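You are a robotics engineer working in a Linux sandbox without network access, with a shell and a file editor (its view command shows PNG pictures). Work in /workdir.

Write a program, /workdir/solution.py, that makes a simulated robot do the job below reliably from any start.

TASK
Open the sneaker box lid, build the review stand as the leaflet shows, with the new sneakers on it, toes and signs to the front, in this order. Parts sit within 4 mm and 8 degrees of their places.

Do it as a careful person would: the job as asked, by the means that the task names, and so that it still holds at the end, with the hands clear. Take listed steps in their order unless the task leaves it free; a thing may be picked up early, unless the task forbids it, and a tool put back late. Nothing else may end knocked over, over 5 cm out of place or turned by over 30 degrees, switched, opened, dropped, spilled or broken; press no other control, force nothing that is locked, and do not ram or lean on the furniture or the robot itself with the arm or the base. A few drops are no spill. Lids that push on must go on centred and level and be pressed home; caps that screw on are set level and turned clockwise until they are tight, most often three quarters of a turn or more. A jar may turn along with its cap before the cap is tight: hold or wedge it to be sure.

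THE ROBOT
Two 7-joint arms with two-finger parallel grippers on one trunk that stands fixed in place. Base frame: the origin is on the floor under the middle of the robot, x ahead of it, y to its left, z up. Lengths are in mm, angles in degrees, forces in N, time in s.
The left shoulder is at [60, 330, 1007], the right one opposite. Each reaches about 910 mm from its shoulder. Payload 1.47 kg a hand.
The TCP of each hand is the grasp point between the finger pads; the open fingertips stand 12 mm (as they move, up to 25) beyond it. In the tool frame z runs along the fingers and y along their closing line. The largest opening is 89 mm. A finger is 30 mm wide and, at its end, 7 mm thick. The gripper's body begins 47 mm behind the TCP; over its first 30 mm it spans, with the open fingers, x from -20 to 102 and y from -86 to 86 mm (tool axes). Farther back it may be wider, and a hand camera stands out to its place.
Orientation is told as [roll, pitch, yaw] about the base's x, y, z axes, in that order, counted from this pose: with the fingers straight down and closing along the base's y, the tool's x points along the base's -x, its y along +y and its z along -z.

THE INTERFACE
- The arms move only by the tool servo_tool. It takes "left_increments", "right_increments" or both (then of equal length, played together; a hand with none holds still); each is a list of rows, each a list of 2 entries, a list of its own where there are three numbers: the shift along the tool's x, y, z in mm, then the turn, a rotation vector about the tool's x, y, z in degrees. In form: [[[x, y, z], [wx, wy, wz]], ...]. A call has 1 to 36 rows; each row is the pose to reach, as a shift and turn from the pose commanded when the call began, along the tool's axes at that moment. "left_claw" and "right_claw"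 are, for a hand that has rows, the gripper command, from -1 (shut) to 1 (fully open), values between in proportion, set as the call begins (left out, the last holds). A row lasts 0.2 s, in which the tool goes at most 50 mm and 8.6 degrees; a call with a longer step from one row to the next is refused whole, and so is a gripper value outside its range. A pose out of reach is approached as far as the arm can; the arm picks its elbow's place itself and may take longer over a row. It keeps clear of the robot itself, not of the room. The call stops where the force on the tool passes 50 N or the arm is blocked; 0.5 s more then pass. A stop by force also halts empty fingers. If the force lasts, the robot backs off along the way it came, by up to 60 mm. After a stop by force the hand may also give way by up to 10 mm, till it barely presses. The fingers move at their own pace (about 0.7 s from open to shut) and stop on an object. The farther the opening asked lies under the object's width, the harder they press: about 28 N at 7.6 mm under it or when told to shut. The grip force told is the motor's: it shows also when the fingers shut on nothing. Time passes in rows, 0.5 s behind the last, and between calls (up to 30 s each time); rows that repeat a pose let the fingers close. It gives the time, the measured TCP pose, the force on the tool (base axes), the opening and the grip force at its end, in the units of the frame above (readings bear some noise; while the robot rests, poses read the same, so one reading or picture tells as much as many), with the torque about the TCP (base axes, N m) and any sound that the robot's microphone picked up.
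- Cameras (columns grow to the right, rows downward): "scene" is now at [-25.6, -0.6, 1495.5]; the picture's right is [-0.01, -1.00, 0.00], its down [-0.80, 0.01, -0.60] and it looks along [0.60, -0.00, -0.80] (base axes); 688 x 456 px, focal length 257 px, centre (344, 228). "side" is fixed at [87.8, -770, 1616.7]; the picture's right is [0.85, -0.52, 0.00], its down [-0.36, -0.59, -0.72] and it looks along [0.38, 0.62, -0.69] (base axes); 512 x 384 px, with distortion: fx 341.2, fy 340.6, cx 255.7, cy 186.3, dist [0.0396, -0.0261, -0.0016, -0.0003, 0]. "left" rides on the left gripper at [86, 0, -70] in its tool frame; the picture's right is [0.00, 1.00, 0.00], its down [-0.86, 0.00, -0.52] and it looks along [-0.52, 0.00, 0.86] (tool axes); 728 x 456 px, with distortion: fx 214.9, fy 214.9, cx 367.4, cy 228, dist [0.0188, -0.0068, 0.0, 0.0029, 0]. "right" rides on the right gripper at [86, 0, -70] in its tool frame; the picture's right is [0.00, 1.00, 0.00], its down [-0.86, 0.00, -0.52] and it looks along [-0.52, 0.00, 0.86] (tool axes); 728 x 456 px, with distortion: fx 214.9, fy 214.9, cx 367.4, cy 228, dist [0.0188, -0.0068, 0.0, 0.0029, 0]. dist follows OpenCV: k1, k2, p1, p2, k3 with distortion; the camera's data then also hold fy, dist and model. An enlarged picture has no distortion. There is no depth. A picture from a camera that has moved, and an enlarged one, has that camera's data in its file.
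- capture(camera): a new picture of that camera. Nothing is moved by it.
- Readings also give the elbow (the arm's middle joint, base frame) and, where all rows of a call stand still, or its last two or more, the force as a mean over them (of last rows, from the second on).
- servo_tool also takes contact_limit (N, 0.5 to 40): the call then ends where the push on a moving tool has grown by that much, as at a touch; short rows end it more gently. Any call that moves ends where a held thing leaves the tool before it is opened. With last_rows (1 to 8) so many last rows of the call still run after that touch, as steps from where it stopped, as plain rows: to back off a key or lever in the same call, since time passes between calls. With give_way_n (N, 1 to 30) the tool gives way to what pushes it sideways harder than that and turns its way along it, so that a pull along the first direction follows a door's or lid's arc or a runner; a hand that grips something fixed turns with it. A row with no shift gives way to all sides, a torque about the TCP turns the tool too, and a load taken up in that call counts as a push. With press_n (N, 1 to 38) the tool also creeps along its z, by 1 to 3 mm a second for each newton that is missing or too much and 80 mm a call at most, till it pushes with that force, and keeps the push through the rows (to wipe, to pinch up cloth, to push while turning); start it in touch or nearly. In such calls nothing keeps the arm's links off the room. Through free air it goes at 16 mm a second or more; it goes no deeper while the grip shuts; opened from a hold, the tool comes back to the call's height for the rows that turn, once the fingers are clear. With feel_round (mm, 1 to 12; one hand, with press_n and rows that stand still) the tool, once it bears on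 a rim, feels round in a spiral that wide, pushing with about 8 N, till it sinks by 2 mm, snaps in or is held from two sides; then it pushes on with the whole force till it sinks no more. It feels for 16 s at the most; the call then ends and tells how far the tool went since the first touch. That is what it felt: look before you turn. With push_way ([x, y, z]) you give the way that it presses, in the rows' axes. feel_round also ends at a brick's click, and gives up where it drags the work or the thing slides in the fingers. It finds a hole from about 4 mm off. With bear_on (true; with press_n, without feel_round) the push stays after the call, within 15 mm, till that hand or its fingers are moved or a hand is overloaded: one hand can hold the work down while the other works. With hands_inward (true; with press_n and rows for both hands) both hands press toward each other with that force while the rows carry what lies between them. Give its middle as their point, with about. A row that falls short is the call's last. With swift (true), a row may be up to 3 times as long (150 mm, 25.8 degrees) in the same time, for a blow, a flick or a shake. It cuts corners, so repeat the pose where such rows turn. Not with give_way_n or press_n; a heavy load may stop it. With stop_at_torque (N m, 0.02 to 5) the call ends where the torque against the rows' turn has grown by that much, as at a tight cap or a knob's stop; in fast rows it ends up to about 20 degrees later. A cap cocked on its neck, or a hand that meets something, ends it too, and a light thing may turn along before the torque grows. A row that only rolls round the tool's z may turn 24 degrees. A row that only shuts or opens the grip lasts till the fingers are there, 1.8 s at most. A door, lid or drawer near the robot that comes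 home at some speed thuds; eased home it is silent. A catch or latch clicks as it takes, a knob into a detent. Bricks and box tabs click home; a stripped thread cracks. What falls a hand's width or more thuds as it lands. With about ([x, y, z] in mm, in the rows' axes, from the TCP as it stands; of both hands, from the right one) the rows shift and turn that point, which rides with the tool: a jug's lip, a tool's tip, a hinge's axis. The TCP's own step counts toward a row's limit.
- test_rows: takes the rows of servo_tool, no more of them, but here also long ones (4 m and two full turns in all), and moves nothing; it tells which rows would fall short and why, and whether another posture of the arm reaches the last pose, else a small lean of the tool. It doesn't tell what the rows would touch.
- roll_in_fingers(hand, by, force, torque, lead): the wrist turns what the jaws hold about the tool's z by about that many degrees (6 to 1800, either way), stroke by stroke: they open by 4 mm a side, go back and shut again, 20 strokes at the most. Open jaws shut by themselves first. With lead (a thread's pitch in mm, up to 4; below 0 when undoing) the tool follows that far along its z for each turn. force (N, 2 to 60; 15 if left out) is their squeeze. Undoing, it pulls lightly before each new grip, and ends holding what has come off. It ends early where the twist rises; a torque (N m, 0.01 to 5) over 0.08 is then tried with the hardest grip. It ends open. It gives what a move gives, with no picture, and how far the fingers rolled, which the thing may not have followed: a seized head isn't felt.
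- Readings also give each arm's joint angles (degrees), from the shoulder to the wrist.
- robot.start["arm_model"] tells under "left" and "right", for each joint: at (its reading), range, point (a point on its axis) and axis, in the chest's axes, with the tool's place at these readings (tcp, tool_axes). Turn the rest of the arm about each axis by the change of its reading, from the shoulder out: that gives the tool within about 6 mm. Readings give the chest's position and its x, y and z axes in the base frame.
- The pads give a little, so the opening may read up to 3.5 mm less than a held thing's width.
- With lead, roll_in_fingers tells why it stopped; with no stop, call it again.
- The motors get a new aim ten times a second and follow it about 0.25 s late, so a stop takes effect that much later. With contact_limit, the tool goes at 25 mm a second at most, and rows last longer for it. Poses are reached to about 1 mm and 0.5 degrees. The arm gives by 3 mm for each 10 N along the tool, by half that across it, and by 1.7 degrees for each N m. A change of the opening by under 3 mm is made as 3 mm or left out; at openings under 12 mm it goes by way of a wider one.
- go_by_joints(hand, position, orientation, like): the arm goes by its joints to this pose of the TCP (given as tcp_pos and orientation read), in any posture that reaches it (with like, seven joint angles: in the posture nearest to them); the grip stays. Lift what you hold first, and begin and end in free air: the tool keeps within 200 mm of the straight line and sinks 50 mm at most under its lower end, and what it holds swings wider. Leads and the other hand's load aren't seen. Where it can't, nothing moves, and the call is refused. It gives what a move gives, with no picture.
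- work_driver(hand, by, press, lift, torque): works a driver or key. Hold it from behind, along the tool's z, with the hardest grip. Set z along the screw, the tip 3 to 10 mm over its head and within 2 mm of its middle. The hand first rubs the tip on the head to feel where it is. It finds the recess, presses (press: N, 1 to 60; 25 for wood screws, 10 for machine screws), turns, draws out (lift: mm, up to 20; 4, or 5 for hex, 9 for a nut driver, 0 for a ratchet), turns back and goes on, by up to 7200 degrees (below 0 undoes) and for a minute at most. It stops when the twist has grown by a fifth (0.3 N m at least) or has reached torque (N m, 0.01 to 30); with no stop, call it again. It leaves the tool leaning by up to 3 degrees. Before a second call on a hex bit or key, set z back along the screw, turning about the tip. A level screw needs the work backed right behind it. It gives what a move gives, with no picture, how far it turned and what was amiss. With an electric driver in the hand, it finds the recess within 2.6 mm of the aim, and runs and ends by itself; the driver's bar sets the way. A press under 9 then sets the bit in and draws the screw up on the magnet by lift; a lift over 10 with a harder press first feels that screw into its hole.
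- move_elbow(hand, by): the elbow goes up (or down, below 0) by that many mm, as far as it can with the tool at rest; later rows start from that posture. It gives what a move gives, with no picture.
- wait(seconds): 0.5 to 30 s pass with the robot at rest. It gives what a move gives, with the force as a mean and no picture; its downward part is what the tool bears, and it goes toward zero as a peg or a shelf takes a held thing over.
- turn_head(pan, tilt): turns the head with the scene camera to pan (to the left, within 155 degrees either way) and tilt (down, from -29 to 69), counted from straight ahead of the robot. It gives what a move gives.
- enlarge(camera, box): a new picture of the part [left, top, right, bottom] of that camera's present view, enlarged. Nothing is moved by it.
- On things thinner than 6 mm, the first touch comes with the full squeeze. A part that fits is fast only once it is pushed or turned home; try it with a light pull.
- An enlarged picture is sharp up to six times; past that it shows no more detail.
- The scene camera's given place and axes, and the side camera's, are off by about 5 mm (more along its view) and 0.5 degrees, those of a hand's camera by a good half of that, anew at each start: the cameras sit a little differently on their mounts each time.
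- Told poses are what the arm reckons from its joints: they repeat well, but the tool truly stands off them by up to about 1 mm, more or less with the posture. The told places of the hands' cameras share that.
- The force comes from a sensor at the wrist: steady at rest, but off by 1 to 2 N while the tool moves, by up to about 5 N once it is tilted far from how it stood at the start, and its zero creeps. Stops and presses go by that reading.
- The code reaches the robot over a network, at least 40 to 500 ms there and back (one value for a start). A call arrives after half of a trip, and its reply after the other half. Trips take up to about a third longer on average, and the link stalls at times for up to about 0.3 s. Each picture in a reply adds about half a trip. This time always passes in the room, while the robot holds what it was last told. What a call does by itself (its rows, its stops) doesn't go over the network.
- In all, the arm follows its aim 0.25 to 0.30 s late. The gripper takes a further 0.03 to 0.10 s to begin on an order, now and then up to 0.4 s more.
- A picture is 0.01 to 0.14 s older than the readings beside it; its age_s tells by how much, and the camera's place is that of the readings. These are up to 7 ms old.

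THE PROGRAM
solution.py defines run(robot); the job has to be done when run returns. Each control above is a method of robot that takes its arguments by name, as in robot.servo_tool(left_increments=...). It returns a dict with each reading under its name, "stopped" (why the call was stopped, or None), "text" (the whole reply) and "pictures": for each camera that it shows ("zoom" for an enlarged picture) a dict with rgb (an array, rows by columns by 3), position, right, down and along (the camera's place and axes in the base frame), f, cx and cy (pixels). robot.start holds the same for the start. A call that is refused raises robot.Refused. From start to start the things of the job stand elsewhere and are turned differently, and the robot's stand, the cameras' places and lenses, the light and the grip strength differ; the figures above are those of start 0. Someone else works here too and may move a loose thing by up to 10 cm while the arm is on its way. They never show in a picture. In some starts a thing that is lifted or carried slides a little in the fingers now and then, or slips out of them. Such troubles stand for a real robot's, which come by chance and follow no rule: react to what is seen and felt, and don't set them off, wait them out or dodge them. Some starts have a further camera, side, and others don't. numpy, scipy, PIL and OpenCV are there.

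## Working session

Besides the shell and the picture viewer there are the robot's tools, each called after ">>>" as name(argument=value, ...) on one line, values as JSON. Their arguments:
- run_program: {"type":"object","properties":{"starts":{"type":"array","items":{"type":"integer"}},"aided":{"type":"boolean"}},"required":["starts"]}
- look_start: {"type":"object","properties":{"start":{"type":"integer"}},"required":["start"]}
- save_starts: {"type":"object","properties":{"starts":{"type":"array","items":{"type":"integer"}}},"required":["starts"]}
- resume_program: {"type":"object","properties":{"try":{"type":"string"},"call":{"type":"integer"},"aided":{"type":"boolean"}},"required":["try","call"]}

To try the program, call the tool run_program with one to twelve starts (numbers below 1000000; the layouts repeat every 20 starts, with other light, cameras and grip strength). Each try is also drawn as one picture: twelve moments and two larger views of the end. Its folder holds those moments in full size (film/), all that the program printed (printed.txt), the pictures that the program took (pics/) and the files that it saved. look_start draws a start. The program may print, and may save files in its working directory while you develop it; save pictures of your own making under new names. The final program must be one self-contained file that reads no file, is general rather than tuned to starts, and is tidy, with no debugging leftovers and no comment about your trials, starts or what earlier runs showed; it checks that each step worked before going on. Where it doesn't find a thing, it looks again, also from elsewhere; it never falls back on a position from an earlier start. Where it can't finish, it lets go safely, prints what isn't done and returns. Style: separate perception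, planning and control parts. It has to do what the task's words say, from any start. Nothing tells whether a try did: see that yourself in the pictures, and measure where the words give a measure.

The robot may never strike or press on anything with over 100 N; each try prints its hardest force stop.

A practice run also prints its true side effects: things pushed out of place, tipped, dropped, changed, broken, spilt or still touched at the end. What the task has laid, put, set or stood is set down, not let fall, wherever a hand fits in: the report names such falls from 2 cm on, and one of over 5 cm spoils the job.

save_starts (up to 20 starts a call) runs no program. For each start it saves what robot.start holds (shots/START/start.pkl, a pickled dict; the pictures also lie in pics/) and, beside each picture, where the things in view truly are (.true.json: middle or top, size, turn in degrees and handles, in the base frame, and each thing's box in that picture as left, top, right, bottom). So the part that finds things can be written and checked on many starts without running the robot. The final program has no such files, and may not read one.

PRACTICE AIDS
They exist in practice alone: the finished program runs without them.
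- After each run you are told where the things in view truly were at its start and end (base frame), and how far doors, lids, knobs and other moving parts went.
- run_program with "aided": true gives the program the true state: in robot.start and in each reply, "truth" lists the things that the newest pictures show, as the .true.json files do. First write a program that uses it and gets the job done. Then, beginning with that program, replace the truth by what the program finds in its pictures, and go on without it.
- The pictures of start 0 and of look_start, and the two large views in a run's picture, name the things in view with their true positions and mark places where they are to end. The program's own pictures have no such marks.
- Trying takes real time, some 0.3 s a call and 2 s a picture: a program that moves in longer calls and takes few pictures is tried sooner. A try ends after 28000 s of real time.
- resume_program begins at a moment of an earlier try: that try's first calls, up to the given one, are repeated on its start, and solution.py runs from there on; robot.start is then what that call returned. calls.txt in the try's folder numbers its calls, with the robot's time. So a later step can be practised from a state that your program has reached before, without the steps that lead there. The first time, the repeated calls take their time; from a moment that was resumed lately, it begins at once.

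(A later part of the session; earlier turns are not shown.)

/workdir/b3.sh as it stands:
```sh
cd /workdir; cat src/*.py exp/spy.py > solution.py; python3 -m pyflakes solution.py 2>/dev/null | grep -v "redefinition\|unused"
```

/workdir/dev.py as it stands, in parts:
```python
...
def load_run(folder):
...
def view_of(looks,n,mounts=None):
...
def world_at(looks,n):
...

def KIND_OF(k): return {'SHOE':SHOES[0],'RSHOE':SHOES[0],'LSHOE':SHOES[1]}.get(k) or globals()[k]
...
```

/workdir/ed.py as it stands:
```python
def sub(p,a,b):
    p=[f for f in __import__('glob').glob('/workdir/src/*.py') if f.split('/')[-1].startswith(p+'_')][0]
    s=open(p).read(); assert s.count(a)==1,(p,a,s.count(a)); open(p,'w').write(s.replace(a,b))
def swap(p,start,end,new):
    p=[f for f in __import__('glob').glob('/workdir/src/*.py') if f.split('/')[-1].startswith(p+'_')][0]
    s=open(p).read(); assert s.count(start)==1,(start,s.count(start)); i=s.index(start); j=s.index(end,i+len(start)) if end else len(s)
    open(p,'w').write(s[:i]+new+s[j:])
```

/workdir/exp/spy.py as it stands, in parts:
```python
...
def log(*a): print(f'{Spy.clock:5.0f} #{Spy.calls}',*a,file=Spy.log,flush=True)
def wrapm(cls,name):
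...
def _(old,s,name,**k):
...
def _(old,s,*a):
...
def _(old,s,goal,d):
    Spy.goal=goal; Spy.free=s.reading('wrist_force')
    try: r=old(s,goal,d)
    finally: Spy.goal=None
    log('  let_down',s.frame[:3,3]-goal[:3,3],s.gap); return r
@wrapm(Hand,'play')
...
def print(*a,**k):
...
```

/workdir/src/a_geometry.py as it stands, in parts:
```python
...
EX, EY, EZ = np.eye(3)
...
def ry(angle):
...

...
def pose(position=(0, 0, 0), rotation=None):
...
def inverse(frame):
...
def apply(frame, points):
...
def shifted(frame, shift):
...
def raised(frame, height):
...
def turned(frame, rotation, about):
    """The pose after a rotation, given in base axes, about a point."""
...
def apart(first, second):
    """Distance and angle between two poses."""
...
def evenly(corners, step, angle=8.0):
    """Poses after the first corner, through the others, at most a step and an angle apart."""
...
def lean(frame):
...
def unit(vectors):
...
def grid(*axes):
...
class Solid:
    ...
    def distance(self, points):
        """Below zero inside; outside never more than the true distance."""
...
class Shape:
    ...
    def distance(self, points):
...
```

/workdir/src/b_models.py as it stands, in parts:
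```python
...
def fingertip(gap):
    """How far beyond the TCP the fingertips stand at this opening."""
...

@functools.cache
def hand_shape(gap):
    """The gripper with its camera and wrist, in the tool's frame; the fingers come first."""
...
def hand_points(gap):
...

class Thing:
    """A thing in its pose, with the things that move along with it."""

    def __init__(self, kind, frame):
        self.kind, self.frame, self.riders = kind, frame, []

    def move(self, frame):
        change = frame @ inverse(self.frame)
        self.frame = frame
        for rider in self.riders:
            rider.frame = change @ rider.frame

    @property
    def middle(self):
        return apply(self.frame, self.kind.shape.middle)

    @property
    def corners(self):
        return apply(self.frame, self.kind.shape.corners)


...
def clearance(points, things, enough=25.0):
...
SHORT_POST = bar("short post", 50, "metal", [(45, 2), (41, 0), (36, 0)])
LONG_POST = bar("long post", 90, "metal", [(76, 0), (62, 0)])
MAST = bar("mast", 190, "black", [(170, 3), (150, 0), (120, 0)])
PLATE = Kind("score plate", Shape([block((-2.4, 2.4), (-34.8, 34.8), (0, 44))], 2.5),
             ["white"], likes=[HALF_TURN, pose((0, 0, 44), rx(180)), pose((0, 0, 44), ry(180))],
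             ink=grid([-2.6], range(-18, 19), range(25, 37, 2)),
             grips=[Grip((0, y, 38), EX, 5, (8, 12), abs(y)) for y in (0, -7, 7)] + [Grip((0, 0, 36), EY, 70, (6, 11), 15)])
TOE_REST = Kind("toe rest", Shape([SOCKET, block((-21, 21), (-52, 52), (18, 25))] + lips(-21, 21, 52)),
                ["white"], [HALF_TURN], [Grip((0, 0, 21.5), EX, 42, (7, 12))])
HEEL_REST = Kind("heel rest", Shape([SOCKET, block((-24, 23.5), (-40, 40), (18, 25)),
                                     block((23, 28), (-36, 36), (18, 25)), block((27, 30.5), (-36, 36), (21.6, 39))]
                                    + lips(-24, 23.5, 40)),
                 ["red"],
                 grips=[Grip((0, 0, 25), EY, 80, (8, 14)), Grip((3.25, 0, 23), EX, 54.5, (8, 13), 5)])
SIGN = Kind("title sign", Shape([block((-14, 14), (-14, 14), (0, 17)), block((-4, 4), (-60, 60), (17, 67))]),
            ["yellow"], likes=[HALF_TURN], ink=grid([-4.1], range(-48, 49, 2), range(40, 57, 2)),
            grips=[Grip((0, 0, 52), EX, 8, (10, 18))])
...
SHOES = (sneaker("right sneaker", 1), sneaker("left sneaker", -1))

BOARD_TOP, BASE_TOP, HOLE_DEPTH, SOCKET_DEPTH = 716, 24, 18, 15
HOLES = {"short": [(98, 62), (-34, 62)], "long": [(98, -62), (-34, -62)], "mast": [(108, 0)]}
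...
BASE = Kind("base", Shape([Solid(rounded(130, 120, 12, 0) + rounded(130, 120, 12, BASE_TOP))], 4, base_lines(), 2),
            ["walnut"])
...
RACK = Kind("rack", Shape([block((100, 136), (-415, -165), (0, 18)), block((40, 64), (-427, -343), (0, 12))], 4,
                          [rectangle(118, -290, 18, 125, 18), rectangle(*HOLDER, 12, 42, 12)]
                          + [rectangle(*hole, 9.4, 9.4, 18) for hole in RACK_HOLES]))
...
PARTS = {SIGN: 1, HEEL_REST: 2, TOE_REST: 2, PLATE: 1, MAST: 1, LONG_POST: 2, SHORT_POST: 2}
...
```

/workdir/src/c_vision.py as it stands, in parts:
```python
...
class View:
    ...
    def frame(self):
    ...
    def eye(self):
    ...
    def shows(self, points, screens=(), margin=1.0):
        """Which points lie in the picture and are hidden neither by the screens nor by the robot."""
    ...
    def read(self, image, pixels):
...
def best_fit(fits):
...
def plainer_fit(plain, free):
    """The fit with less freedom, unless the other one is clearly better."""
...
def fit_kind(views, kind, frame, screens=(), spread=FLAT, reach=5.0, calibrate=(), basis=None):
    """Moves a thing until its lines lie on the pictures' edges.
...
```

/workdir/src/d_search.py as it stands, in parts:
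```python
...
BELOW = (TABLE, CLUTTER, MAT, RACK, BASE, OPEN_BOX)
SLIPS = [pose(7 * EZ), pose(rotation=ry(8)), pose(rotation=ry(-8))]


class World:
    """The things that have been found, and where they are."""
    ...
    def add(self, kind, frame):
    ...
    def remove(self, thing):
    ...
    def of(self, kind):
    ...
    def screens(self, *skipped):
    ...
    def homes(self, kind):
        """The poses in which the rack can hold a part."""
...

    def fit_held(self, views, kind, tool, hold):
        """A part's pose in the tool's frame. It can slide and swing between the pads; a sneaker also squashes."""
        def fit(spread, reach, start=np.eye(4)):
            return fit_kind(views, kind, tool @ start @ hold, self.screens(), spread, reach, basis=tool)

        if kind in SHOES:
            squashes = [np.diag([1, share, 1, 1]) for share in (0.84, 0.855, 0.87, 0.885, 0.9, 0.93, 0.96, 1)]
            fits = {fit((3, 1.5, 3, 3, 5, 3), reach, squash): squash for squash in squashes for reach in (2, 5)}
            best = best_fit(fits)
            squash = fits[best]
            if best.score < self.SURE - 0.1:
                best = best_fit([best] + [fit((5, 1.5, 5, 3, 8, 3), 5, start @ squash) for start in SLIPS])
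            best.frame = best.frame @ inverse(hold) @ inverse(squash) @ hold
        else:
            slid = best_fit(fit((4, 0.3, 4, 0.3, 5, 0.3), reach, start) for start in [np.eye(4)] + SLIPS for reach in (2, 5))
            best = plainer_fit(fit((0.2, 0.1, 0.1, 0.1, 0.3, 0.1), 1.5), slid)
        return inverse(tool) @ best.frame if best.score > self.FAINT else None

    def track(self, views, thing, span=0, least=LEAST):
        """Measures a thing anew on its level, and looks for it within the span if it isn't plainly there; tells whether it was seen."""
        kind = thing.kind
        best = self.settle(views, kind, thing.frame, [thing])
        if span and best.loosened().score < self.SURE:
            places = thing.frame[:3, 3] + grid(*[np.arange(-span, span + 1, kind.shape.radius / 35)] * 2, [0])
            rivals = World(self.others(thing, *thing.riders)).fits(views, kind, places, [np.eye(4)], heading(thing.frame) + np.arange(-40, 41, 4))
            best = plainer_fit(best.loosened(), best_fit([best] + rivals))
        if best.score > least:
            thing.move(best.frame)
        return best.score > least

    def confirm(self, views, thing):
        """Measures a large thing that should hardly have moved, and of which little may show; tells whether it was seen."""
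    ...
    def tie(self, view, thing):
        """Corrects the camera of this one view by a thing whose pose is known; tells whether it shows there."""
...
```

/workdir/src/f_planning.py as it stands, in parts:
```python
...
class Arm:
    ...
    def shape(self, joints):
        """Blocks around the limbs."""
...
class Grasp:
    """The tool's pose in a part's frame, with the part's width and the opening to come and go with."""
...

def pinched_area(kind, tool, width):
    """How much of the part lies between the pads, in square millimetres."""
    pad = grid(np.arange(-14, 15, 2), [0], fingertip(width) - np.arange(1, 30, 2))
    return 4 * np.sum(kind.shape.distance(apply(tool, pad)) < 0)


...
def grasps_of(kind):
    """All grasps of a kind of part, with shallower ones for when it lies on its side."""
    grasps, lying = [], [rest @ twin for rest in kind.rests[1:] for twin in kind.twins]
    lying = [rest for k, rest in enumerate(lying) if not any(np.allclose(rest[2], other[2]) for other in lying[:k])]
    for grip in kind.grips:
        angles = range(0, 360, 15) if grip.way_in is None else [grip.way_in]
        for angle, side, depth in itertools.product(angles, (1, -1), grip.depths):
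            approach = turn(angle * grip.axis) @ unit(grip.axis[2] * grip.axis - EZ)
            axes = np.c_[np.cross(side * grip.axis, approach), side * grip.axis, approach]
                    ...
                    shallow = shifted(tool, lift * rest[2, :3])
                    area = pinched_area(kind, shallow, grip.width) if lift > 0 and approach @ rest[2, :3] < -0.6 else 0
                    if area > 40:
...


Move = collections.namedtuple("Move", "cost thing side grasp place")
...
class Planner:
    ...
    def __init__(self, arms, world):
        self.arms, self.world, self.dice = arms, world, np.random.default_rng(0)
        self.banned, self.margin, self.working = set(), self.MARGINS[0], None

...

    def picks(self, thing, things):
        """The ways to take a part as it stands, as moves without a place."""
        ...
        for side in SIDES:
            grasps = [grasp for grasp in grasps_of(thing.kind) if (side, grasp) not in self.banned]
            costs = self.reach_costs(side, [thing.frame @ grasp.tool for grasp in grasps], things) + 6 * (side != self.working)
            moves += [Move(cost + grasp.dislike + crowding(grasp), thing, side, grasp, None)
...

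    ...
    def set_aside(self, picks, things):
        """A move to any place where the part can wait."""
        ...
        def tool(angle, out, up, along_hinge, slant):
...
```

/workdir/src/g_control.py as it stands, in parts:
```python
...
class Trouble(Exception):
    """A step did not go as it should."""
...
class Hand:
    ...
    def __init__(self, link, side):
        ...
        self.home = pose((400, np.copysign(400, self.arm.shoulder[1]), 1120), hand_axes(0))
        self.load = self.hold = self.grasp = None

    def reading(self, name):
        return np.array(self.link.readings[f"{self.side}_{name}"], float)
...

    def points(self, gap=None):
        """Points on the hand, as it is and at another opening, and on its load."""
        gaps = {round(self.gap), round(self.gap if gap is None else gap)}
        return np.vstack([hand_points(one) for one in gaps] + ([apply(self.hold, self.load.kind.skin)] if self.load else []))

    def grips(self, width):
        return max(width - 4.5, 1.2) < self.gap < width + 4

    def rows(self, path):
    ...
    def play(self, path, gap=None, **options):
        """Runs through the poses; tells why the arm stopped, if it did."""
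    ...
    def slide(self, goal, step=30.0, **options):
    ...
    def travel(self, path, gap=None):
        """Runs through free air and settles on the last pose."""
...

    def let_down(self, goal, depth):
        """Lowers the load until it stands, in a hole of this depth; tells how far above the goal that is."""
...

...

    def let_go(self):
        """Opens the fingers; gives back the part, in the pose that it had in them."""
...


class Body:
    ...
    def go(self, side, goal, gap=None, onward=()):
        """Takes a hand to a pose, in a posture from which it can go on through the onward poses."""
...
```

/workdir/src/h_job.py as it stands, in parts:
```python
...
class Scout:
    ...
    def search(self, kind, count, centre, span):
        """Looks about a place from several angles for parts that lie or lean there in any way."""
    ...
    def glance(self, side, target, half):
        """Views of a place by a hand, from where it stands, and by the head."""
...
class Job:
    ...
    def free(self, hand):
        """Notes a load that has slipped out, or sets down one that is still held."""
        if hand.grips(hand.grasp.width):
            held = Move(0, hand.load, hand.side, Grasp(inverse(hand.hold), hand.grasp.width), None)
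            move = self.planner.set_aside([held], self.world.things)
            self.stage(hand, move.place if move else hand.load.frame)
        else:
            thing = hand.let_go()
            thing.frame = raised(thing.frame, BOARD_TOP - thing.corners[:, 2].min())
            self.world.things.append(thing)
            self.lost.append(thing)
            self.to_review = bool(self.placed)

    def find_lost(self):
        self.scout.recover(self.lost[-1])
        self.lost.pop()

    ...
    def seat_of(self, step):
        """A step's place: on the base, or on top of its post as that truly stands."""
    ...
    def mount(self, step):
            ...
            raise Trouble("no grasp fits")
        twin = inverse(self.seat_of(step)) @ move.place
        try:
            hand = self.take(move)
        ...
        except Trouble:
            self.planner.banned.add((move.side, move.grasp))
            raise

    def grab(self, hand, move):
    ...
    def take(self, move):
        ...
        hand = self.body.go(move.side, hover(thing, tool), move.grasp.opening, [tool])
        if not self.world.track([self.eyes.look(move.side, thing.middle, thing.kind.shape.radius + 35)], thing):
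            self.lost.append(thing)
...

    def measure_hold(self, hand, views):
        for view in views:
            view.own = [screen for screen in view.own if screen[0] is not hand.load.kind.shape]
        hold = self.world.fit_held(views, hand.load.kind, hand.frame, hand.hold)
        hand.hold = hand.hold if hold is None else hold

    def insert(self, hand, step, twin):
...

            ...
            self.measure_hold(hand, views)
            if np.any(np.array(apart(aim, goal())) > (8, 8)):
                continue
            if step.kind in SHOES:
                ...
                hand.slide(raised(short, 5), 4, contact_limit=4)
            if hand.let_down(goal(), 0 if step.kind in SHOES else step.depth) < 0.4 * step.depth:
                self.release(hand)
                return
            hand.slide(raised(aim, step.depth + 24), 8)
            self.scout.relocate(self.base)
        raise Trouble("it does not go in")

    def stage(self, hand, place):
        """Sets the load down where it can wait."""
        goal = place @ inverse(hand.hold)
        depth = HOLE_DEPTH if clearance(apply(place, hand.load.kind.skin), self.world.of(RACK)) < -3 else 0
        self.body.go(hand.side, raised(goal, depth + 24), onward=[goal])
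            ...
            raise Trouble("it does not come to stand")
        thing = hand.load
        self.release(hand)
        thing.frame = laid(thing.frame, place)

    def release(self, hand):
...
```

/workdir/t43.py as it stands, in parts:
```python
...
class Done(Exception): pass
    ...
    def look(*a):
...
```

```bash
cd /workdir && cat > t44.py <<'EOF'
# all logged holds: error of fit_held against the truth
from dev import *
import sys,re,time
np.set_printoptions(precision=1)
def ortho(F): return pose(F[:3,3],Rotation.from_matrix(F[:3,:3]).as_matrix())
NM={SHORT_POST:'short stand',LONG_POST:'long stand',MAST:'sign mast',PLATE:'score',TOE_REST:'toe',HEEL_REST:'heel',SIGN:'title',SHOES[0]:'right trail',SHOES[1]:'left trail',BASE:'stand base'}
def err(tr,kind,frame):
    m=apply(frame,[0,0,44] if kind in SHOES else kind.shape.middle); c=[t for t in tr if t['name'].startswith(NM[kind])]
    if not c: return None
    t=min(c,key=lambda t:np.linalg.norm(t['centre']-m)); return np.r_[m-t['centre'],min(lean(frame),180-lean(frame))-min(t['tilt'],180-t['tilt'])]
def cases(runs):
  for run in runs:
    looks=load_run('runs/'+run); nominal=None
    for l in open(f'runs/{run}/log.txt'):
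        if 'pinch' in l: nominal=None
        m=re.search(r' hold \[(\d+), (\d+)\]',l)
        if not m: continue
        n,n2=map(int,m.groups())
        F,gap,hold,k=[h for h in looks[n]['hands'].values() if h[3]][0]; kind=KIND_OF(k)
        if nominal is None: nominal=ortho(hold)
        if kind in SHOES: continue
        W=world_at(looks,n2); M=dict(looks[n]['mounts']); vs=[view_of(looks,q,M) for q in (n,n2)]
        for t in W.things: t.frame=ortho(t.frame)
        tr=looks[n]['truth']+looks[n2]['truth']; base=W.of(BASE)[0]
        W.confirm(vs[:1],base); W.tie(vs[1],base)
        for v in vs: v.own=[o for o in v.own if not np.allclose(o[1],F@hold,atol=.5)]
        e=err(tr,kind,F@nominal)
        if e is not None: yield f'{run} {n} {kind.name}',W,vs,kind,F,nominal,tr,e
RUNS='023_start2 024_start1 024_start10 024_start14 024_start6 025_start21 025_start35'.split()
if __name__=='__main__':
    exec(open(sys.argv[1]).read()); E=[]; t0=time.time()
    for name,W,vs,kind,F,nom,tr,e in cases(RUNS[int(sys.argv[2])::2]):
        es=[]
        for f in VARIANTS:
            h=f(W,vs,kind,F,nom); es.append(err(tr,kind,F@(nom if h is None else h)))
        E.append([e]+es)
        if max(max(np.hypot(*x[:2])-2.8,abs(x[2])-3.5,abs(x[3])-3) for x in es)>0: print(name,'nom',e,*es,flush=True)
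    E=np.array(E); print(len(E),'xy',np.hypot(E[...,0],E[...,1]).mean(0).round(2).tolist(),'z',np.abs(E[...,2]).mean(0).round(2).tolist(),'tilt',np.abs(E[...,3]).mean(0).round(2).tolist(),round(time.time()-t0))
EOF
cat > v1.py <<'EOF'
def new(self, views, kind, tool, hold, side=1.5, swing=5):
    def fit(spread, reach, start=np.eye(4)):
        return fit_kind(views, kind, tool @ start @ hold, self.screens(), spread, reach, basis=tool @ start)
    down = unit(-tool[2, :3] * [1, 0, 1])
    upright = ry(np.degrees(np.arctan2(down[0], down[2])))
    def fit2(slide, angle, reach):
        start = pose(slide, ry(angle))
        return fit_kind(views, kind, tool @ start @ hold, self.screens(), (side, 0.3, 3, 0.3, swing, 0.3), reach, basis=tool @ pose(rotation=upright))
    starts = [(d * down, 0) for d in range(0, 31, 5)] + [(d * EZ, 0) for d in (6, 12)] + [(0 * EZ, a) for a in (-16, -8, 8, 16)]
    slid = best_fit(fit2(*start, reach) for start in starts for reach in (2, 4))
    best = plainer_fit(fit((0.2, 0.1, 0.1, 0.1, 0.3, 0.1), 1.5), slid)
    return inverse(tool) @ best.frame if best.score > self.FAINT else None
VARIANTS=[World.fit_held,new]
EOF
(python3 t44.py v1.py 0 > /tmp/a.txt 2>&1 &); python3 t44.py v1.py 1; sleep 45; cat /tmp/a.txt
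```

```text
024_start1 135 short post nom [-0.4 -0.4 -0.3 -0.3] [-0.4 -1.2  5.  -0.1] [-0.4 -1.1  4.9 -0.1]
024_start1 221 long post nom [-0.4 -0.6 -2.5  2.4] [-6.8 -1.  -3.6  3.7] [-4.4 -0.9 -0.8  3.7]
024_start1 232 long post nom [  1.5   0.3  -5.2 -13.8] [-1.5 -1.  -4.6 10.3] [  3.   -0.8  -7.9 -14. ]
024_start1 236 long post nom [-0.8  1.5 -1.7  1. ] [ 0.9  0.7 -1.1  2.1] [ 3.2  0.6 -2.9  6. ]
024_start1 263 long post nom [ 0.8 -0.5 -7.5 -0.2] [-0.3 -0.8  1.  -5. ] [-1.6 -0.4 -2.2 -0.9]
024_start1 294 long post nom [ 0.2  0.   0.  -0.6] [ 0.7  0.4  1.2 -0.7] [ 2.   0.3 -2.2  7.3]
024_start1 375 long post nom [ 3.   1.8  5.  18.4] [ 1.3 -0.1  0.2  0.6] [  2.5   1.8   1.7 -18.2]
024_start14 143 mast nom [ 1.6  0.1 -0.5  0.3] [-1.  -0.4  7.3  0.2] [ 0.6 -0.5  6.4  1. ]
024_start14 179 heel rest nom [ 1.5 -0.8  6.1 -1.6] [ 1.1 -2.7  1.4  0.6] [ 1.1 -3.   1.  -0.7]
024_start14 309 heel rest nom [ 2.5 -0.6 -1.  -0.1] [ 3.5 -0.5 -0.   0.9] [ 3.5 -0.5  0.   0.8]
024_start14 328 heel rest nom [ 1.3  0.5 -0.3 -0.5] [4.5 0.3 0.3 0.8] [4.3 0.3 0.3 1.1]
025_start21 225 mast nom [-0.8 -0.   0.9  0.4] [-1.9  0.1 -1.3  0.6] [-1.4  0.1 -4.   0.3]
025_start21 386 mast nom [ 0.1  0.6 13.4  0.1] [ 1.7  0.5 17.8  0.4] [-0.4  0.2 -0.5  0.5]
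47 xy [2.52, 1.48, 1.53] z [2.03, 1.47, 1.24] tilt [2.57, 0.92, 1.58] 61
024_start10 194 long post nom [ 0.2  3.8 26.8 -3.6] [ 0.1  0.8  1.4 -1.8] [ 0.2  1.   4.4 -3.7]
024_start10 198 long post nom [ 0.3  5.2 27.4  2.1] [ 0.3  1.2  0.7 -0.5] [ 0.5  4.  -0.9  2.6]
024_start10 268 heel rest nom [-0.6  0.4  6.1 -1.7] [-5.4  0.3  2.7 -1.3] [-0.9  0.6 -0.3 -0.7]
024_start10 451 mast nom [ 0.1  0.5 -0.3  0.2] [1.1 0.4 0.6 0.4] [ 1.2  0.4 -5.6  0.4]
024_start6 185 long post nom [-0.2  1.7 -0.7  0.2] [0.4 3.  0.5 0.5] [0.5 2.9 0.3 0.5]
62 xy [1.1, 1.17, 1.14] z [2.0, 0.66, 0.72] tilt [0.63, 0.57, 0.6] 85
```

```bash
cd /workdir && grep -h "  track" runs/02[345]_*/log.txt | grep -v "base\|box\|leaflet" | sed 's/^ *[0-9]* #[0-9]* *track //' | awk '{for(i=1;i<=NF;i++) if($i=="True"||$i=="False"){s=$(i+1)}; if (s<0.62) print}' | cut -c1-130; grep -h "  track" runs/02[345]_*/log.txt | grep -vc "base\|box\|leaflet"; grep -h "down" runs/025_start35/log.txt | head -30 | cut -c1-120
```

```text
long post [273] True 0.53 n85 [31.8 26.5] ERR[14.8 15.  -2.5] yaw1 tilt 27.7/22
long post [316] False 0.27 n44 [3.8 8.5] ERR[14.  14.8 -2.5] yaw9 tilt 27.7/22
long post [319, 323, 324] True 0.26 n439 [116.6 114.1] ERR[ 51.7  35.2 -43. ] yaw16 tilt 90.0/0
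heel rest [226] False 0.30 n214 [11.7 26.6] ERR[ 9.3  1.6 -0.2] yaw8 tilt 25.2/0
heel rest [230, 233, 234] True 0.33 n695 [ 88.7 110.6] ERR[25.5  1.   8.4] yaw179 tilt 110.6/0
toe rest [348, 352, 353] True 0.21 n657 [62.3 70.2] ERR[-11.8 -22.3   3. ] yaw-1 tilt 68.7/0
mast [136] True 0.55 n74 [0.4 0.8] ERR[ 1.2 -1.2  0. ] yaw0 tilt 0.0/0
long post [266] False 0.20 n0 [0. 0.] ERR[ 1.8 -0.9  0. ] yaw-0 tilt 0.0/0
right sneaker [389] True 0.55 n314 [2.2 1.2] ERR[1.1 1.4 2. ] yaw1 tilt 1.1/0
right sneaker [424] True 0.59 n299 [1.5 0.4] ERR[1.8 0.1 0.7] yaw0 tilt 1.2/0
mast [499, 503, 504] True 0.17 n363 [141.5  58.3] ERR[-74.8 -58.    0. ] yaw-32 tilt 0.0/0
mast [414] True 0.60 n38 [1.4 0.4] ERR[ 0.5  1.2 -1.7] yaw-1 tilt 0.2/0
mast [216] True 0.58 n74 [0.6 0.3] ERR[ 0.1  0.2 -0. ] yaw0 tilt 0.0/0
right sneaker [319] True 0.54 n327 [0.3 0.1] ERR[-0.9  0.7  0. ] yaw0 tilt 0.0/0
left sneaker [348] True 0.59 n295 [0.5 0.1] ERR[-0.4  0.7  0. ] yaw-0 tilt 0.0/0
mast [414, 417, 418] False 0.52 n517 [0. 0.] ERR[-62.6  -1.   78.2] yaw35 tilt 1.4/100
mast [417, 422, 423] True 0.54 n497 [ 67.2 146. ] ERR[-0.1  0.9  0.3] yaw-2 tilt 99.3/100
left sneaker [447, 451, 452] False 0.28 n750 [0. 0.] ERR[ 21.9 135.5  -0. ] yaw31 tilt 0.1/0
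left sneaker [451, 455, 456] False 0.32 n595 [0. 0.] ERR[ 21.9 135.5  -0. ] yaw31 tilt 0.1/0
left sneaker [455, 459, 460] False 0.31 n550 [0. 0.] ERR[ 21.9 135.5  -0. ] yaw31 tilt 0.1/0
long post [204] True 0.47 n96 [1.5 1.7] ERR[-262.3  -99.3  -37. ] yaw2 tilt 90.0/0
long post [213, 217, 218] False 0.50 n451 [0. 0.] ERR[-262.3  -99.3  -37. ] yaw2 tilt 90.0/0
long post [217, 221, 222] False 0.45 n438 [0. 0.] ERR[-262.3  -99.3  -37. ] yaw2 tilt 90.0/0
long post [221, 226, 227] False 0.44 n445 [0. 0.] ERR[-262.3  -99.3  -37. ] yaw2 tilt 90.0/0
heel rest [212] True 0.51 n234 [12.1 11.8] ERR[-8.8 -0.4  5.7] yaw0 tilt 11.2/0
short post [248, 251, 252] False 0.53 n283 [0. 0.] ERR[-0.8  1.1 45.2] yaw18 tilt 58.3/90
short post [251, 255, 256] True 0.54 n277 [31.1 32. ] ERR[0.4 0.3 1.5] yaw13 tilt 89.7/90
right sneaker [300] True 0.53 n290 [1.  0.1] ERR[-0.   0.9 -0. ] yaw-0 tilt 0.0/0
144
  225 #101     down  [-0.5  0.4  0.4] [-0.3 -0.2  0.1]
  225 #101   let_down [-0.5  0.4  0.4] 4.8
  257 #121     down  [ 0.6 -0.4 -0.1] [-2.7 -1.1  4.7]
  257 #121   let_down [ 0.6 -0.4 -0.1] 16.0
  287 #139     down  [ 0.3 -0.2 -1.1] [-0.1  0.   2.9]
  287 #139   let_down [ 0.3 -0.2 -1.1] 16.0
  321 #156     down  [ 0.8 -0.1 -0.4] [0.2 0.  0.4]
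  321 #156   let_down [ 0.8 -0.1 -0.4] 16.0
  355 #173     down  [-0.1  0.3 13.5] [ 0.1  0.3 -0.4]
  358 #174     down  [-0.2  0.4 -1.3] [-0.4  0.4  0.6]
  358 #174   let_down [-0.2  0.4 -1.3] 16.0
  393 #193     down  [ 0.1 -0.3  0.3] [-0.9 -0.2  4.1]
  393 #193   let_down [ 0.1 -0.3  0.3] 16.0
  428 #213     down  [0.9 0.5 0.1] [0.6 0.2 1.7]
  428 #213   let_down [0.9 0.5 0.1] 16.0
  456 #231     down  [0.5 0.4 0.8] [-0.5 -0.2  1. ]
  456 #231   let_down [0.5 0.4 0.8] 80.1
  492 #250     down  [ 0.8  0.3 -0.4] [ 0.2 -0.1  3.4]
  492 #250   let_down [ 0.8  0.3 -0.4] 54.9
  529 #270     down  [0.7 0.5 0. ] [-0.5 -0.4  1.4]
  529 #270   let_down [0.7 0.5 0. ] 41.7
  560 #290     down  [ 0.8 -0.1 -0.2] [-0.5 -1.   5.5]
  560 #290   let_down [ 0.8 -0.1 -0.2] 41.7
  600 #316     down  [ 0.6 -0.7 -1.5] [-0.1  0.   1.2]
  600 #316   let_down [ 0.6 -0.7 -1.5] 7.6
  643 #344     down  [-0.  -0.  -2.2] [-0.1 -0.2  1.3]
  643 #344   let_down [-0.  -0.  -2.2] 7.6
  702 #377     down  [ 0.3  0.4 -1.5] [ 0.8 -0.2  2.8]
  702 #377   let_down [ 0.3  0.4 -1.5] 16.0
  729 #395     down  [ 0.9 -0.   1.7] [-0.5 -0.4  5.4]
```

```bash
cd /workdir && cat > e1.py <<'EOF'
from ed import *
# --- hold fit
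sub('d','''SLIPS = [pose(7 * EZ), pose(rotation=ry(8)), pose(rotation=ry(-8))]
''','')
swap('d','''    def fit_held(self''','''    def track(self''','''    def fit_held(self, views, kind, tool, hold):
        """A part's pose in the tool's frame, if it shows. It can slide down and swing between the pads; a sneaker also squashes."""
        down = unit(-tool[2, :3] * [1, 0, 1])
        plumb = tool @ pose(rotation=np.c_[np.cross(EY, down), EY, down])
        slips = ([pose(slide * down) for slide in range(0, 31, 5)] + [pose(slide * EZ) for slide in (6, 12)]
                 + [pose(rotation=ry(swing)) for swing in (-16, -8, 8, 16)])

        def fit(spread, reach, start=np.eye(4)):
            return fit_kind(views, kind, tool @ start @ hold, self.screens(), spread, reach, basis=plumb)

        if kind in SHOES:
            squashes = [np.diag([1, share, 1, 1]) for share in (0.84, 0.855, 0.87, 0.885, 0.9, 0.93, 0.96, 1)]
            fits = {fit((3, 1.5, 3, 3, 5, 3), reach, squash): squash for squash in squashes for reach in (2, 5)}
            best = best_fit(fits)
            squash = fits[best]
            if best.score < self.SURE - 0.1:
                best = best_fit([best] + [fit((5, 1.5, 5, 3, 8, 3), 5, slip @ squash) for slip in slips])
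            best.frame = best.frame @ inverse(hold) @ inverse(squash) @ hold
        else:
            fits = [fit((1.5, 0.3, 3, 0.3, 5, 0.3), reach, slip) for slip in slips for reach in (2, 4)]
            lower = [one for one in fits if (inverse(plumb) @ one.frame @ inverse(hold) @ inverse(tool) @ plumb)[2, 3] > -3]
            best = fit((0.2, 0.1, 0.1, 0.1, 0.3, 0.1), 1.5)
            best = plainer_fit(best, best_fit([best] + lower))
        return inverse(tool) @ best.frame if best.score > self.FAINT else None

''')
# --- control
sub('g','''        self.load = self.hold = self.grasp = None
''','''        self.load = self.hold = self.grasp = None
        self.has_missed = False
''')
swap('g','''    def points(self, gap=None):''','''    def grips(self''','''    def points(self, gap=None):
        """Points on the hand, as it is and at another opening, and on its load, which may slide down a little."""
        points = [hand_points(one) for one in {round(self.gap), round(self.gap if gap is None else gap)}]
        if self.load:
            points += [apply(self.hold, self.load.kind.skin) - slide * self.frame[2, :3] for slide in (0, 10)]
        return np.vstack(points)

''')
swap('g','''    def let_down(self''','''    def let_go(self''','''    def lift(self, thing, grasp):
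        """Takes on the part that the fingers have shut on, and draws it straight up."""
        self.load, self.hold, self.grasp, self.has_missed = thing, inverse(grasp.tool), grasp, False
        start, free, high = (raised(self.frame, height) for height in (0, 24, 45))
        self.travel(evenly([start, free], 4) + evenly([free, high], 10))

    def height_over(self, goal):
        return self.frame[2, 3] - goal[2, 3]

    def sink(self, goal):
        """Goes level to above the goal, and straight down until the load bears on something."""
        self.travel(evenly([self.frame, raised(goal, self.height_over(goal))], 8))
        self.push(goal)

    def push(self, goal):
        last = np.inf
        while 2.5 < self.height_over(goal) < last - 0.7:
            last = self.height_over(goal)
            self.slide(raised(self.frame, -14 - last), 2.5, contact_limit=6)

    def sound(self, goal, depth):
        """Touches down beside a hole to learn how low the load hangs; gives the goal as that corrects it."""
        beside = shifted(goal, 10 * unit(goal[:3, 1] * [1, 1, 0]) + depth * EZ)
        self.travel(evenly([self.frame, raised(beside, self.height_over(beside))], 8))
        touched = self.slide(raised(beside, -14), 2, contact_limit=5)
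        lower = self.height_over(beside) if touched else 0
        self.hold = inverse(self.frame) @ raised(self.frame @ self.hold, -lower)
        self.slide(raised(self.frame, 10), 5)
        return raised(goal, lower)

    def let_down(self, goal, depth):
        """Lowers the load until it stands, in a hole of this depth; tells whether it does, and else lifts it again."""
        if depth and (self.has_missed or apart(self.hold, inverse(self.grasp.tool))[0] > 5):
            goal = self.sound(goal, depth)
        self.sink(goal)
        if depth and self.height_over(goal) > max(depth - 6, 7):
            self.play([self.frame] * 12, press_n=8, push_way=(-self.frame[2, :3]).tolist(), feel_round=5)
            self.push(goal)
        stands = self.height_over(goal) < (7 if depth else 20 if self.has_missed else 9)
        if not stands:
            self.has_missed = True
            self.slide(raised(self.frame, depth + 20), 8)
        return stands

''')
# --- planning
sub('f','''self.banned, self.margin, self.working = set(), self.MARGINS[0], None''','''self.banned, self.margin, self.working = [], self.MARGINS[0], None''')
sub('f','''            grasps = [grasp for grasp in grasps_of(thing.kind) if (side, grasp) not in self.banned]
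''','''            grasps = [grasp for grasp in grasps_of(thing.kind) if not self.is_banned(side, thing.frame @ grasp.tool)]
''')
sub('f','''    def picks(self, thing, things):''','''    def is_banned(self, side, tool):
        """Whether a pick much like this one has gone wrong."""
        return any(side == other and np.all(np.array(apart(tool, failed)) < (20, 12)) for other, failed in self.banned)

    def picks(self, thing, things):''')
# --- job
sub('h','''        twin = inverse(self.seat_of(step)) @ move.place
''','''        twin, tool = inverse(self.seat_of(step)) @ move.place, move.thing.frame @ move.grasp.tool
''')
sub('h','''self.planner.banned.add((move.side, move.grasp))''','''self.planner.banned.append((move.side, tool))''')
swap('h','''        if not self.world.track([self.eyes.look(move.side, thing.middle''','''    def measure_hold(self''','''        if not self.world.track([self.eyes.look(move.side, thing.middle, thing.kind.shape.radius + 35)], thing, least=0.48):
            self.lost.append(thing)
            raise Trouble(f"the {thing.kind.name} is not seen where it was")
        if np.any(np.array(apart(planned, thing.frame)) > (6, 8)):
            return None
        self.grab(hand, move)
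        self.world.remove(thing)
        hand.lift(thing, move.grasp)
        return hand

''')
sub('h','''            if hand.let_down(goal(), 0 if step.kind in SHOES else step.depth) < 0.4 * step.depth:
                self.release(hand)
                return
            hand.slide(raised(aim, step.depth + 24), 8)
''','''            if hand.let_down(goal(), 0 if step.kind in SHOES else step.depth):
                self.release(hand)
                return
''')
swap('h','''        depth = HOLE_DEPTH if clearance(''','''        thing = hand.load
''','''        depth = 0
        if any(apart(place, home @ twin)[0] < 1 for home in self.world.homes(hand.load.kind) for twin in hand.load.kind.twins):
            depth = HOLDER_DEPTH if hand.load.kind is PLATE else HOLE_DEPTH
        self.body.go(hand.side, raised(goal, depth + 24), onward=[goal])
        self.measure_hold(hand, self.scout.glance(hand.side, place[:3, 3] + 30 * EZ, 120))
        if not hand.let_down(place @ inverse(hand.hold), depth):
            raise Trouble("it does not come to stand")
''')
sub('b','''BOARD_TOP, BASE_TOP, HOLE_DEPTH, SOCKET_DEPTH = 716, 24, 18, 15''','''BOARD_TOP, BASE_TOP, HOLE_DEPTH, SOCKET_DEPTH, HOLDER_DEPTH = 716, 24, 18, 15, 12''')
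EOF
python3 e1.py; cat t5.py
```

```text
from dev import *
from t11 import thing_of, NAMES
import sys,time
def arms_of(st):
    chest=pose(st['chest position'],np.transpose(st['chest axes'])); return {h:Arm(st['arm_model'][h],chest) for h in('left','right')}
def world_of(s):
    truth=[t for f in glob.glob(f'shots/{s}/pics/*.true.json') for t in json.load(open(f))['things']]
    seen={(t['name'],tuple(t['centre'])):t for t in truth}; W=World()
    W.things=[thing_of(t) for t in seen.values() if t['name'] in NAMES]
    X,Y,_=[t for t in truth if t['name']=='sneaker box lid'][0]['centre']
    for k,x,y,z in((OPEN_BOX,0,11.5,716),(MAT,0,-321,716),(TABLE,0,-321,716),(CLUTTER,0,-321,716),(RACK,0,-321,716),(LEAFLET,259,-241,710),(SHOES[0],0,66,719),(SHOES[1],0,-36,719)): W.add(k,pose((X+x,Y+y,z)))
    W.add(LID,W.of(OPEN_BOX)[0].frame@pose(HINGE,rx(-LID_OPEN)))
    return W,X,Y
if __name__=='__main__':
  pull=sys.argv[1]=='p'
  for s in map(int,sys.argv[2:]):
    A=arms_of(L(f'shots/{s}/start.pkl')); W,X,Y=world_of(s); P=Planner(A,W); b=W.of(BASE)[0]
    done=[]; o=[]; t0=time.time()
    for st in leaflet_steps():
        for _ in range(7):
            ch=[t for t in W.of(st.kind) if t not in done]
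            m,fin=P.next_move(ch,b.frame@st.seat,[t for t in W.things if t.kind in PARTS and t not in done])
            if m is None: o.append(st.kind.name[:4]+':-----'); ch[0].frame=b.frame@st.seat; done.append(ch[0]); b.riders.append(ch[0]); break
            o.append('%s%s:%s%d/%d'%('' if fin else '*',m.thing.kind.name[:4],m.side[0].upper(),m.cost,180-lean(m.place@m.grasp.tool)))
            m.thing.frame=m.place
            if fin: done.append(m.thing); b.riders.append(m.thing); break
        if st.kind is PLATE:
            if abs(heading(b.frame))>20: b.move(pose((X-40,Y-283,716)))
            if pull: b.move(shifted(b.frame,[min(0,max(565,X-45)-b.frame[0,3]),0,0]))
    print(s,b.frame[:2,3].round(),*o,'%.0fs'%(time.time()-t0),flush=True)
```

```bash
cd /workdir && cat > e1.py <<'EOF'
from ed import *
swap('h','''        depth = 0
        if any(apart(place''','''        self.body.go(hand.side, raised(goal, depth + 24), onward=[goal])''','''        in_rack = clearance(apply(place, hand.load.kind.skin), self.world.of(RACK)) < -3
        depth = in_rack * (HOLDER_DEPTH if hand.load.kind is PLATE else HOLE_DEPTH)
''')
sub('g','''(7 if depth else 20 if self.has_missed else 9)''','''(20 if self.has_missed and not depth else 7)''')
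sub('h','''hand.load.kind, hand.frame, hand.hold)
        hand.hold = hand.hold if''','''hand.load.kind, hand.frame, inverse(hand.grasp.tool))
        hand.hold = hand.hold if''')
swap('h','''        if hand.grips(hand.grasp.width):
            held''','''    def find_lost(self):''','''        if hand.grips(hand.grasp.width):
            hand.slide(raised(hand.frame, 30), 8)
            held = Move(0, hand.load, hand.side, Grasp(inverse(hand.hold), hand.grasp.width), None)
            move = self.planner.set_aside([held], self.world.things)
            self.stage(hand, move.place if move else hand.load.frame)
        else:
            thing = hand.let_go()
            thing.frame = raised(thing.frame, BOARD_TOP - thing.corners[:, 2].min())
            self.world.things.append(thing)
            self.lost.append(thing)
            self.to_review = bool(self.placed)
            hand.slide(raised(hand.frame, 60), 15)

''')
s=open('exp/spy.py').read()
s=s.replace("log('  let_down',s.frame[:3,3]-goal[:3,3],s.gap); return r","log('  let_down' if r else '  MISSED',s.frame[:3,3]-goal[:3,3],s.gap); return r\n@wrapm(Hand,'sound')\ndef _(old,s,goal,d):\n    r=old(s,goal,d); log('  SOUND',round(r[2,3]-goal[2,3],1)); return r")
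open('exp/spy.py','w').write(s)
EOF
python3 e1.py; (python3 t5.py p 1 13 14 15 18 > /tmp/a.txt 2>&1 &); python3 t44.py <(echo "VARIANTS=[World.fit_held]") 1 | tail -12; cat /tmp/a.txt; sh b3.sh; grep -n "slipped\|TASK\|MOVE" runs/025_start35/log.txt | head; sed -n 40,62p runs/025_start35/log.txt | cut -c1-150
```

```text
024_start1 294 long post nom [ 0.2  0.   0.  -0.6] [ 2.   0.3 -2.2  7.3]
024_start1 366 long post nom [ 14.5   0.9   0.2 -19.3] [ 9.5  0.5 -2.  -9.4]
024_start1 370 long post nom [14.3 -0.1  5.  18.5] [12.   1.   3.3 15.6]
024_start1 375 long post nom [ 3.   1.8  5.  18.4] [-1.5  1.3  2.3 11.2]
024_start14 143 mast nom [ 1.6  0.1 -0.5  0.3] [  0.1  -0.5 -30.    1. ]
024_start14 179 heel rest nom [ 1.5 -0.8  6.1 -1.6] [ 1.1 -3.   1.  -0.7]
024_start14 309 heel rest nom [ 2.5 -0.6 -1.  -0.1] [ 3.5 -0.5  0.   0.8]
024_start14 328 heel rest nom [ 1.3  0.5 -0.3 -0.5] [4.3 0.3 0.3 1.1]
024_start14 533 mast nom [11.3  0.2 -0.4 -5.4] [ 3.5 -0.1 -6.1 -2.1]
024_start14 548 mast nom [13.   3.5  2.1  5.7] [ 0.3  0.4 -6.5 -1.6]
025_start21 225 mast nom [-0.8 -0.   0.9  0.4] [-1.4  0.1 -4.   0.3]
47 xy [2.52, 1.94] z [2.03, 2.24] tilt [2.57, 2.1] 46
1 [600.  90.] scor:R31/14 shor:L29/30 shor:R71/45 long:R13/14 long:R13/14 heel:L19/14 *mast:R13/14 *heel:R68/30 heel:R28/14 toe :L6/0 toe :R10/0 righ:L16/15 left:L14/15 mast:R31/30 titl:R46/45 6s
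13 [600.  40.] scor:R26/14 shor:R32/30 shor:R123/59 long:R13/14 long:R13/14 heel:L32/30 *mast:R13/14 heel:R32/30 toe :R6/0 toe :R6/0 righ:L16/15 left:L14/15 mast:R27/30 titl:R37/45 5s
14 [ 600. -110.] scor:R37/14 shor:R32/14 *mast:R16/14 *long:R13/14 *heel:R62/30 *shor:R102/59 shor:R10/0 long:R6/0 long:R36/14 heel:R15/0 heel:R6/0 toe :R6/0 toe :R6/0 righ:L16/15 left:L39/40 mast:R15/14 titl:R25/30 16s
15 [565. -46.] scor:R26/14 shor:R28/30 *mast:R6/0 *shor:R158/14 shor:R98/59 long:R6/0 long:R13/14 heel:R14/0 heel:R13/0 toe :R6/0 toe :R7/0 righ:L18/5 left:L18/15 mast:R13/14 titl:R19/14 15s
41:  106 #39 TASK open_lid
52:  151 #62 MOVE ('score plate', 'right', 25, 'direct', 'tilt 15>15 w5 at [ 636.3 -432.3  738. ] margin 2.5')
56:  179 #77 == trying to place the score plate: the score plate slipped out
57:  179 #77 TASK free
58:  180 #78 TASK find_lost
61:  188 #85 MOVE ('score plate', 'right', 22, 'direct', 'tilt 12>15 w5 at [ 644.2 -462.4  749.6] margin 2.5')
72:  229 #105 MOVE ('short post', 'right', 22, 'direct', 'tilt 15>15 w16 at [ 804.3 -269.3  735. ] margin 2.5')
82:  261 #125 MOVE ('mast', 'right', 0, 'stage [ 701.8 -236.7  716. ]', 'tilt 0>0 w16 at [ 702.8 -436.5  811. ] margin 2.5')
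88:  291 #141 MOVE ('short post', 'right', 144, 'stage [ 468.  -576.2  718. ]', 'tilt 15>15 w16 at [ 760.2 -455.8  718. ] margin 2.5')
95:  324 #158 MOVE ('short post', 'right', 91, 'direct', 'tilt 30>60 w16 at [ 456.4 -598.1  718. ] margin 2.5')
  106 #39 calibrated left 0.80 [ 1.9  1.1 -1.5] [-0.   0.1  0.1] ERR[-0.8  1.3 -0. ] yaw-1 tilt 0.0/0
  106 #39 TASK open_lid
  116 #47   track box [43, 46, 47] True 0.60 n727 [1.2 0.3] 
  122 #50   track box [50] True 0.70 n70 [2.3 0.1] 
  139 #53     servo_tool None  ['left hand out of reach, approached as far as the arm can']
  139 #53   add lid [581.5 394.8 836. ] 0 
  151 #62   track open box [57, 61, 62] True 0.71 n809 [4.  0.1] 
  151 #62   fits right sneaker [57, 61, 62] [0.6, 0.6, 0.26, 0.26] [580.6 239.6 719. ]
  151 #62   add right sneaker [580.6 239.6 719. ] 0 ERR[  -1.4 -101.4   -0. ] yaw-0 tilt 0.0/0
  151 #62   add right sneaker [581.  341.6 719. ] 0 ERR[-1.   0.6 -0. ] yaw-0 tilt 0.0/0
  151 #62   add right sneaker [581.  341.6 719. ] 0 ERR[-1.   0.6 -0. ] yaw-0 tilt 0.0/0
  151 #62   add left sneaker [580.4 239.6 719. ] 0 ERR[-1.6  0.6 -0. ] yaw-0 tilt 0.0/0
  151 #62 MOVE ('score plate', 'right', 25, 'direct', 'tilt 15>15 w5 at [ 636.3 -432.3  738. ] margin 2.5')
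  166 #69   track score plate [69] True 0.83 n103 [1.3 0.5] ERR[0.6 0.9 0. ] yaw1 tilt 0.0/0
  173 #73   pinch 4.8 [-0.2 -0.4  0.8] [-15.  37.  12. 101. -31.  46. -74.]
  179 #77     servo_tool stopped in row 4 (right hand): the held thing left the tool; the commanded pose is now the measured one  
  179 #77 == trying to place the score plate: the score plate slipped out
  179 #77 TASK free
  180 #78 TASK find_lost
  188 #85   fits score plate [81, 84, 85] [0.64, 0.5, 0.5, 0.38, 0.36] [ 643.9 -463.7  727.6]
  188 #85   track score plate [81, 84, 85] True 0.64 n232 [141.2   9.2] ERR[ 0.2  0.6 -0.4] yaw-1 tilt 3.4/0
  188 #85 MOVE ('score plate', 'right', 22, 'direct', 'tilt 12>15 w5 at [ 644.2 -462.4  749.6] margin 2.5')
  203 #88   track score plate [88] True 0.80 n76 [0.6 1.3] ERR[ 0.5  0.2 -0.4] yaw0 tilt 3.4/0
```

```bash
cd /workdir && cat > e1.py <<'EOF'
from ed import *
swap('d','''    def fit_held(self''','''    def track(self''','''    def fit_held(self, views, kind, tool, grasp):
        """A part's pose in the tool's frame, if it shows. It can slide down and swing between the pads; a sneaker also squashes."""
        down, hold = unit(-tool[2, :3] * [1, 0, 1]), inverse(grasp.tool)
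        pivot = pinched(kind, grasp.tool, grasp.width).mean(0)
        plumb = tool @ pose(pivot, np.c_[np.cross(EY, down), EY, down])
        slips = ([pose(slide * down) for slide in range(0, 31, 5)] + [pose(slide * EZ) for slide in (6, 12)]
                 + [turned(np.eye(4), ry(swing), pivot) for swing in (-19, -12, -6, 6, 12, 19)])

        def fit(spread, reach, start=np.eye(4)):
            return fit_kind(views, kind, tool @ start @ hold, self.screens(), spread, reach, basis=plumb)

        if kind in SHOES:
            squashes = [np.diag([1, share, 1, 1]) for share in (0.84, 0.855, 0.87, 0.885, 0.9, 0.93, 0.96, 1)]
            fits = {fit((3, 1.5, 3, 3, 5, 3), reach, squash): squash for squash in squashes for reach in (2, 5)}
            best = best_fit(fits)
            squash = fits[best]
            if best.score < self.SURE - 0.1:
                best = best_fit([best] + [fit((5, 1.5, 5, 3, 8, 3), 5, slip @ squash) for slip in slips])
            best.frame = best.frame @ inverse(hold) @ inverse(squash) @ hold
        else:
            fits = [fit((1.5, 0.3, 3, 0.3, 5, 0.3), reach, slip) for slip in slips for reach in (2, 4)]
            for one in fits:
                slide = plumb[2, 3] - apply(one.frame @ grasp.tool, pivot)[2]
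                one.score -= 0.003 * slide if slide > -3 else 0.1
            best = plainer_fit(fit((0.2, 0.1, 0.1, 0.1, 0.3, 0.1), 1.5), best_fit(fits))
        return inverse(tool) @ best.frame if best.score > self.FAINT else None

''')
swap('f','''def pinched_area(''','''@functools.cache
def grasps_of''','')
sub('f','''pinched_area(kind, shallow, grip.width) if''','''4 * len(pinched(kind, shallow, grip.width)) if''')
sub('b','''class Thing:
''','''def pinched(kind, tool, width):
    """Points in the tool's frame, 2 mm apart, where a part lies between the pads; the tool is given in the part's frame."""
    pad = grid(np.arange(-14, 15, 2), [0], fingertip(width) - np.arange(1, 30, 2))
    return pad[kind.shape.distance(apply(tool, pad)) < 0]


class Thing:
''')
sub('h','''hand.frame, inverse(hand.grasp.tool))''','''hand.frame, hand.grasp)''')
swap('g','''        self.travel(evenly([self.frame, raised(beside, self.height_over(beside))], 8))''','''        lower = self''','''        height = max(self.height_over(beside), 20)
        self.travel(evenly([self.frame, raised(self.frame, height - self.height_over(beside)), raised(beside, height)], 8))
        touched = self.slide(raised(beside, -45), 2.5, contact_limit=5)
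''')
sub('h','''            if np.any(np.array(apart(aim, goal())) > (8, 8)):
                continue''','''            if np.any(np.array(apart(raised(aim, min(goal()[2, 3] - aim[2, 3], 0)), goal())) > (8, 8)):
                continue''')
EOF
python3 e1.py; sed -i 's/h=f(W,vs,kind,F,nom)/h=f(W,vs,kind,F,Grasp(inverse(nom),W.gap))/; s/        W.confirm(vs\[:1\],base)/        W.gap=gap; W.confirm(vs[:1],base)/' t44.py; echo "VARIANTS=[World.fit_held]" > v1.py
(python3 t44.py v1.py 0 > /tmp/a.txt 2>&1 &); python3 t44.py v1.py 1; sleep 25; cat /tmp/a.txt; python3 -c "
from dev import *
for k in list(PARTS)+list(SHOES): print(k.name,len(grasps_of(k)),min(len(pinched(k,g.tool,g.width)) for g in grasps_of(k)))"
```

```text
024_start1 221 long post nom [-0.4 -0.6 -2.5  2.4] [-3.4 -0.9 -0.8  5.4]
024_start1 232 long post nom [  1.5   0.3  -5.2 -13.8] [  3.   -0.6  -7.8 -14. ]
024_start1 236 long post nom [-0.8  1.5 -1.7  1. ] [ 3.   0.7 -3.3  6. ]
024_start1 263 long post nom [ 0.8 -0.5 -7.5 -0.2] [-0.4 -0.7  0.8 -5.1]
024_start1 366 long post nom [ 14.5   0.9   0.2 -19.3] [2.7 1.4 0.  2.4]
024_start1 375 long post nom [ 3.   1.8  5.  18.4] [  2.3   1.8   1.6 -18.6]
024_start14 143 mast nom [ 1.6  0.1 -0.5  0.3] [ 0.6 -0.5  6.5  1. ]
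024_start14 179 heel rest nom [ 1.5 -0.8  6.1 -1.6] [ 1.2 -3.1  1.  -1.3]
024_start14 309 heel rest nom [ 2.5 -0.6 -1.  -0.1] [ 3.4 -0.5 -0.   0.8]
024_start14 328 heel rest nom [ 1.3  0.5 -0.3 -0.5] [4.2 0.4 0.2 1.5]
025_start21 386 mast nom [ 0.1  0.6 13.4  0.1] [ 0.4  0.4 13.4  0.5]
47 xy [2.52, 1.46] z [2.03, 1.37] tilt [2.57, 1.56] 52
024_start10 198 long post nom [ 0.3  5.2 27.4  2.1] [ 0.6  3.7 26.6  2.6]
024_start10 451 mast nom [ 0.1  0.5 -0.3  0.2] [ 1.1  0.4 -5.5  0.4]
024_start6 185 long post nom [-0.2  1.7 -0.7  0.2] [0.4 2.9 0.4 0.6]
62 xy [1.1, 1.12] z [2.0, 1.15] tilt [0.63, 0.59] 71
title sign 28 180
heel rest 219 23
toe rest 108 71
score plate 394 15
mast 1448 36
long post 1136 34
short post 2016 16
right sneaker 16 191
left sneaker 16 191
```

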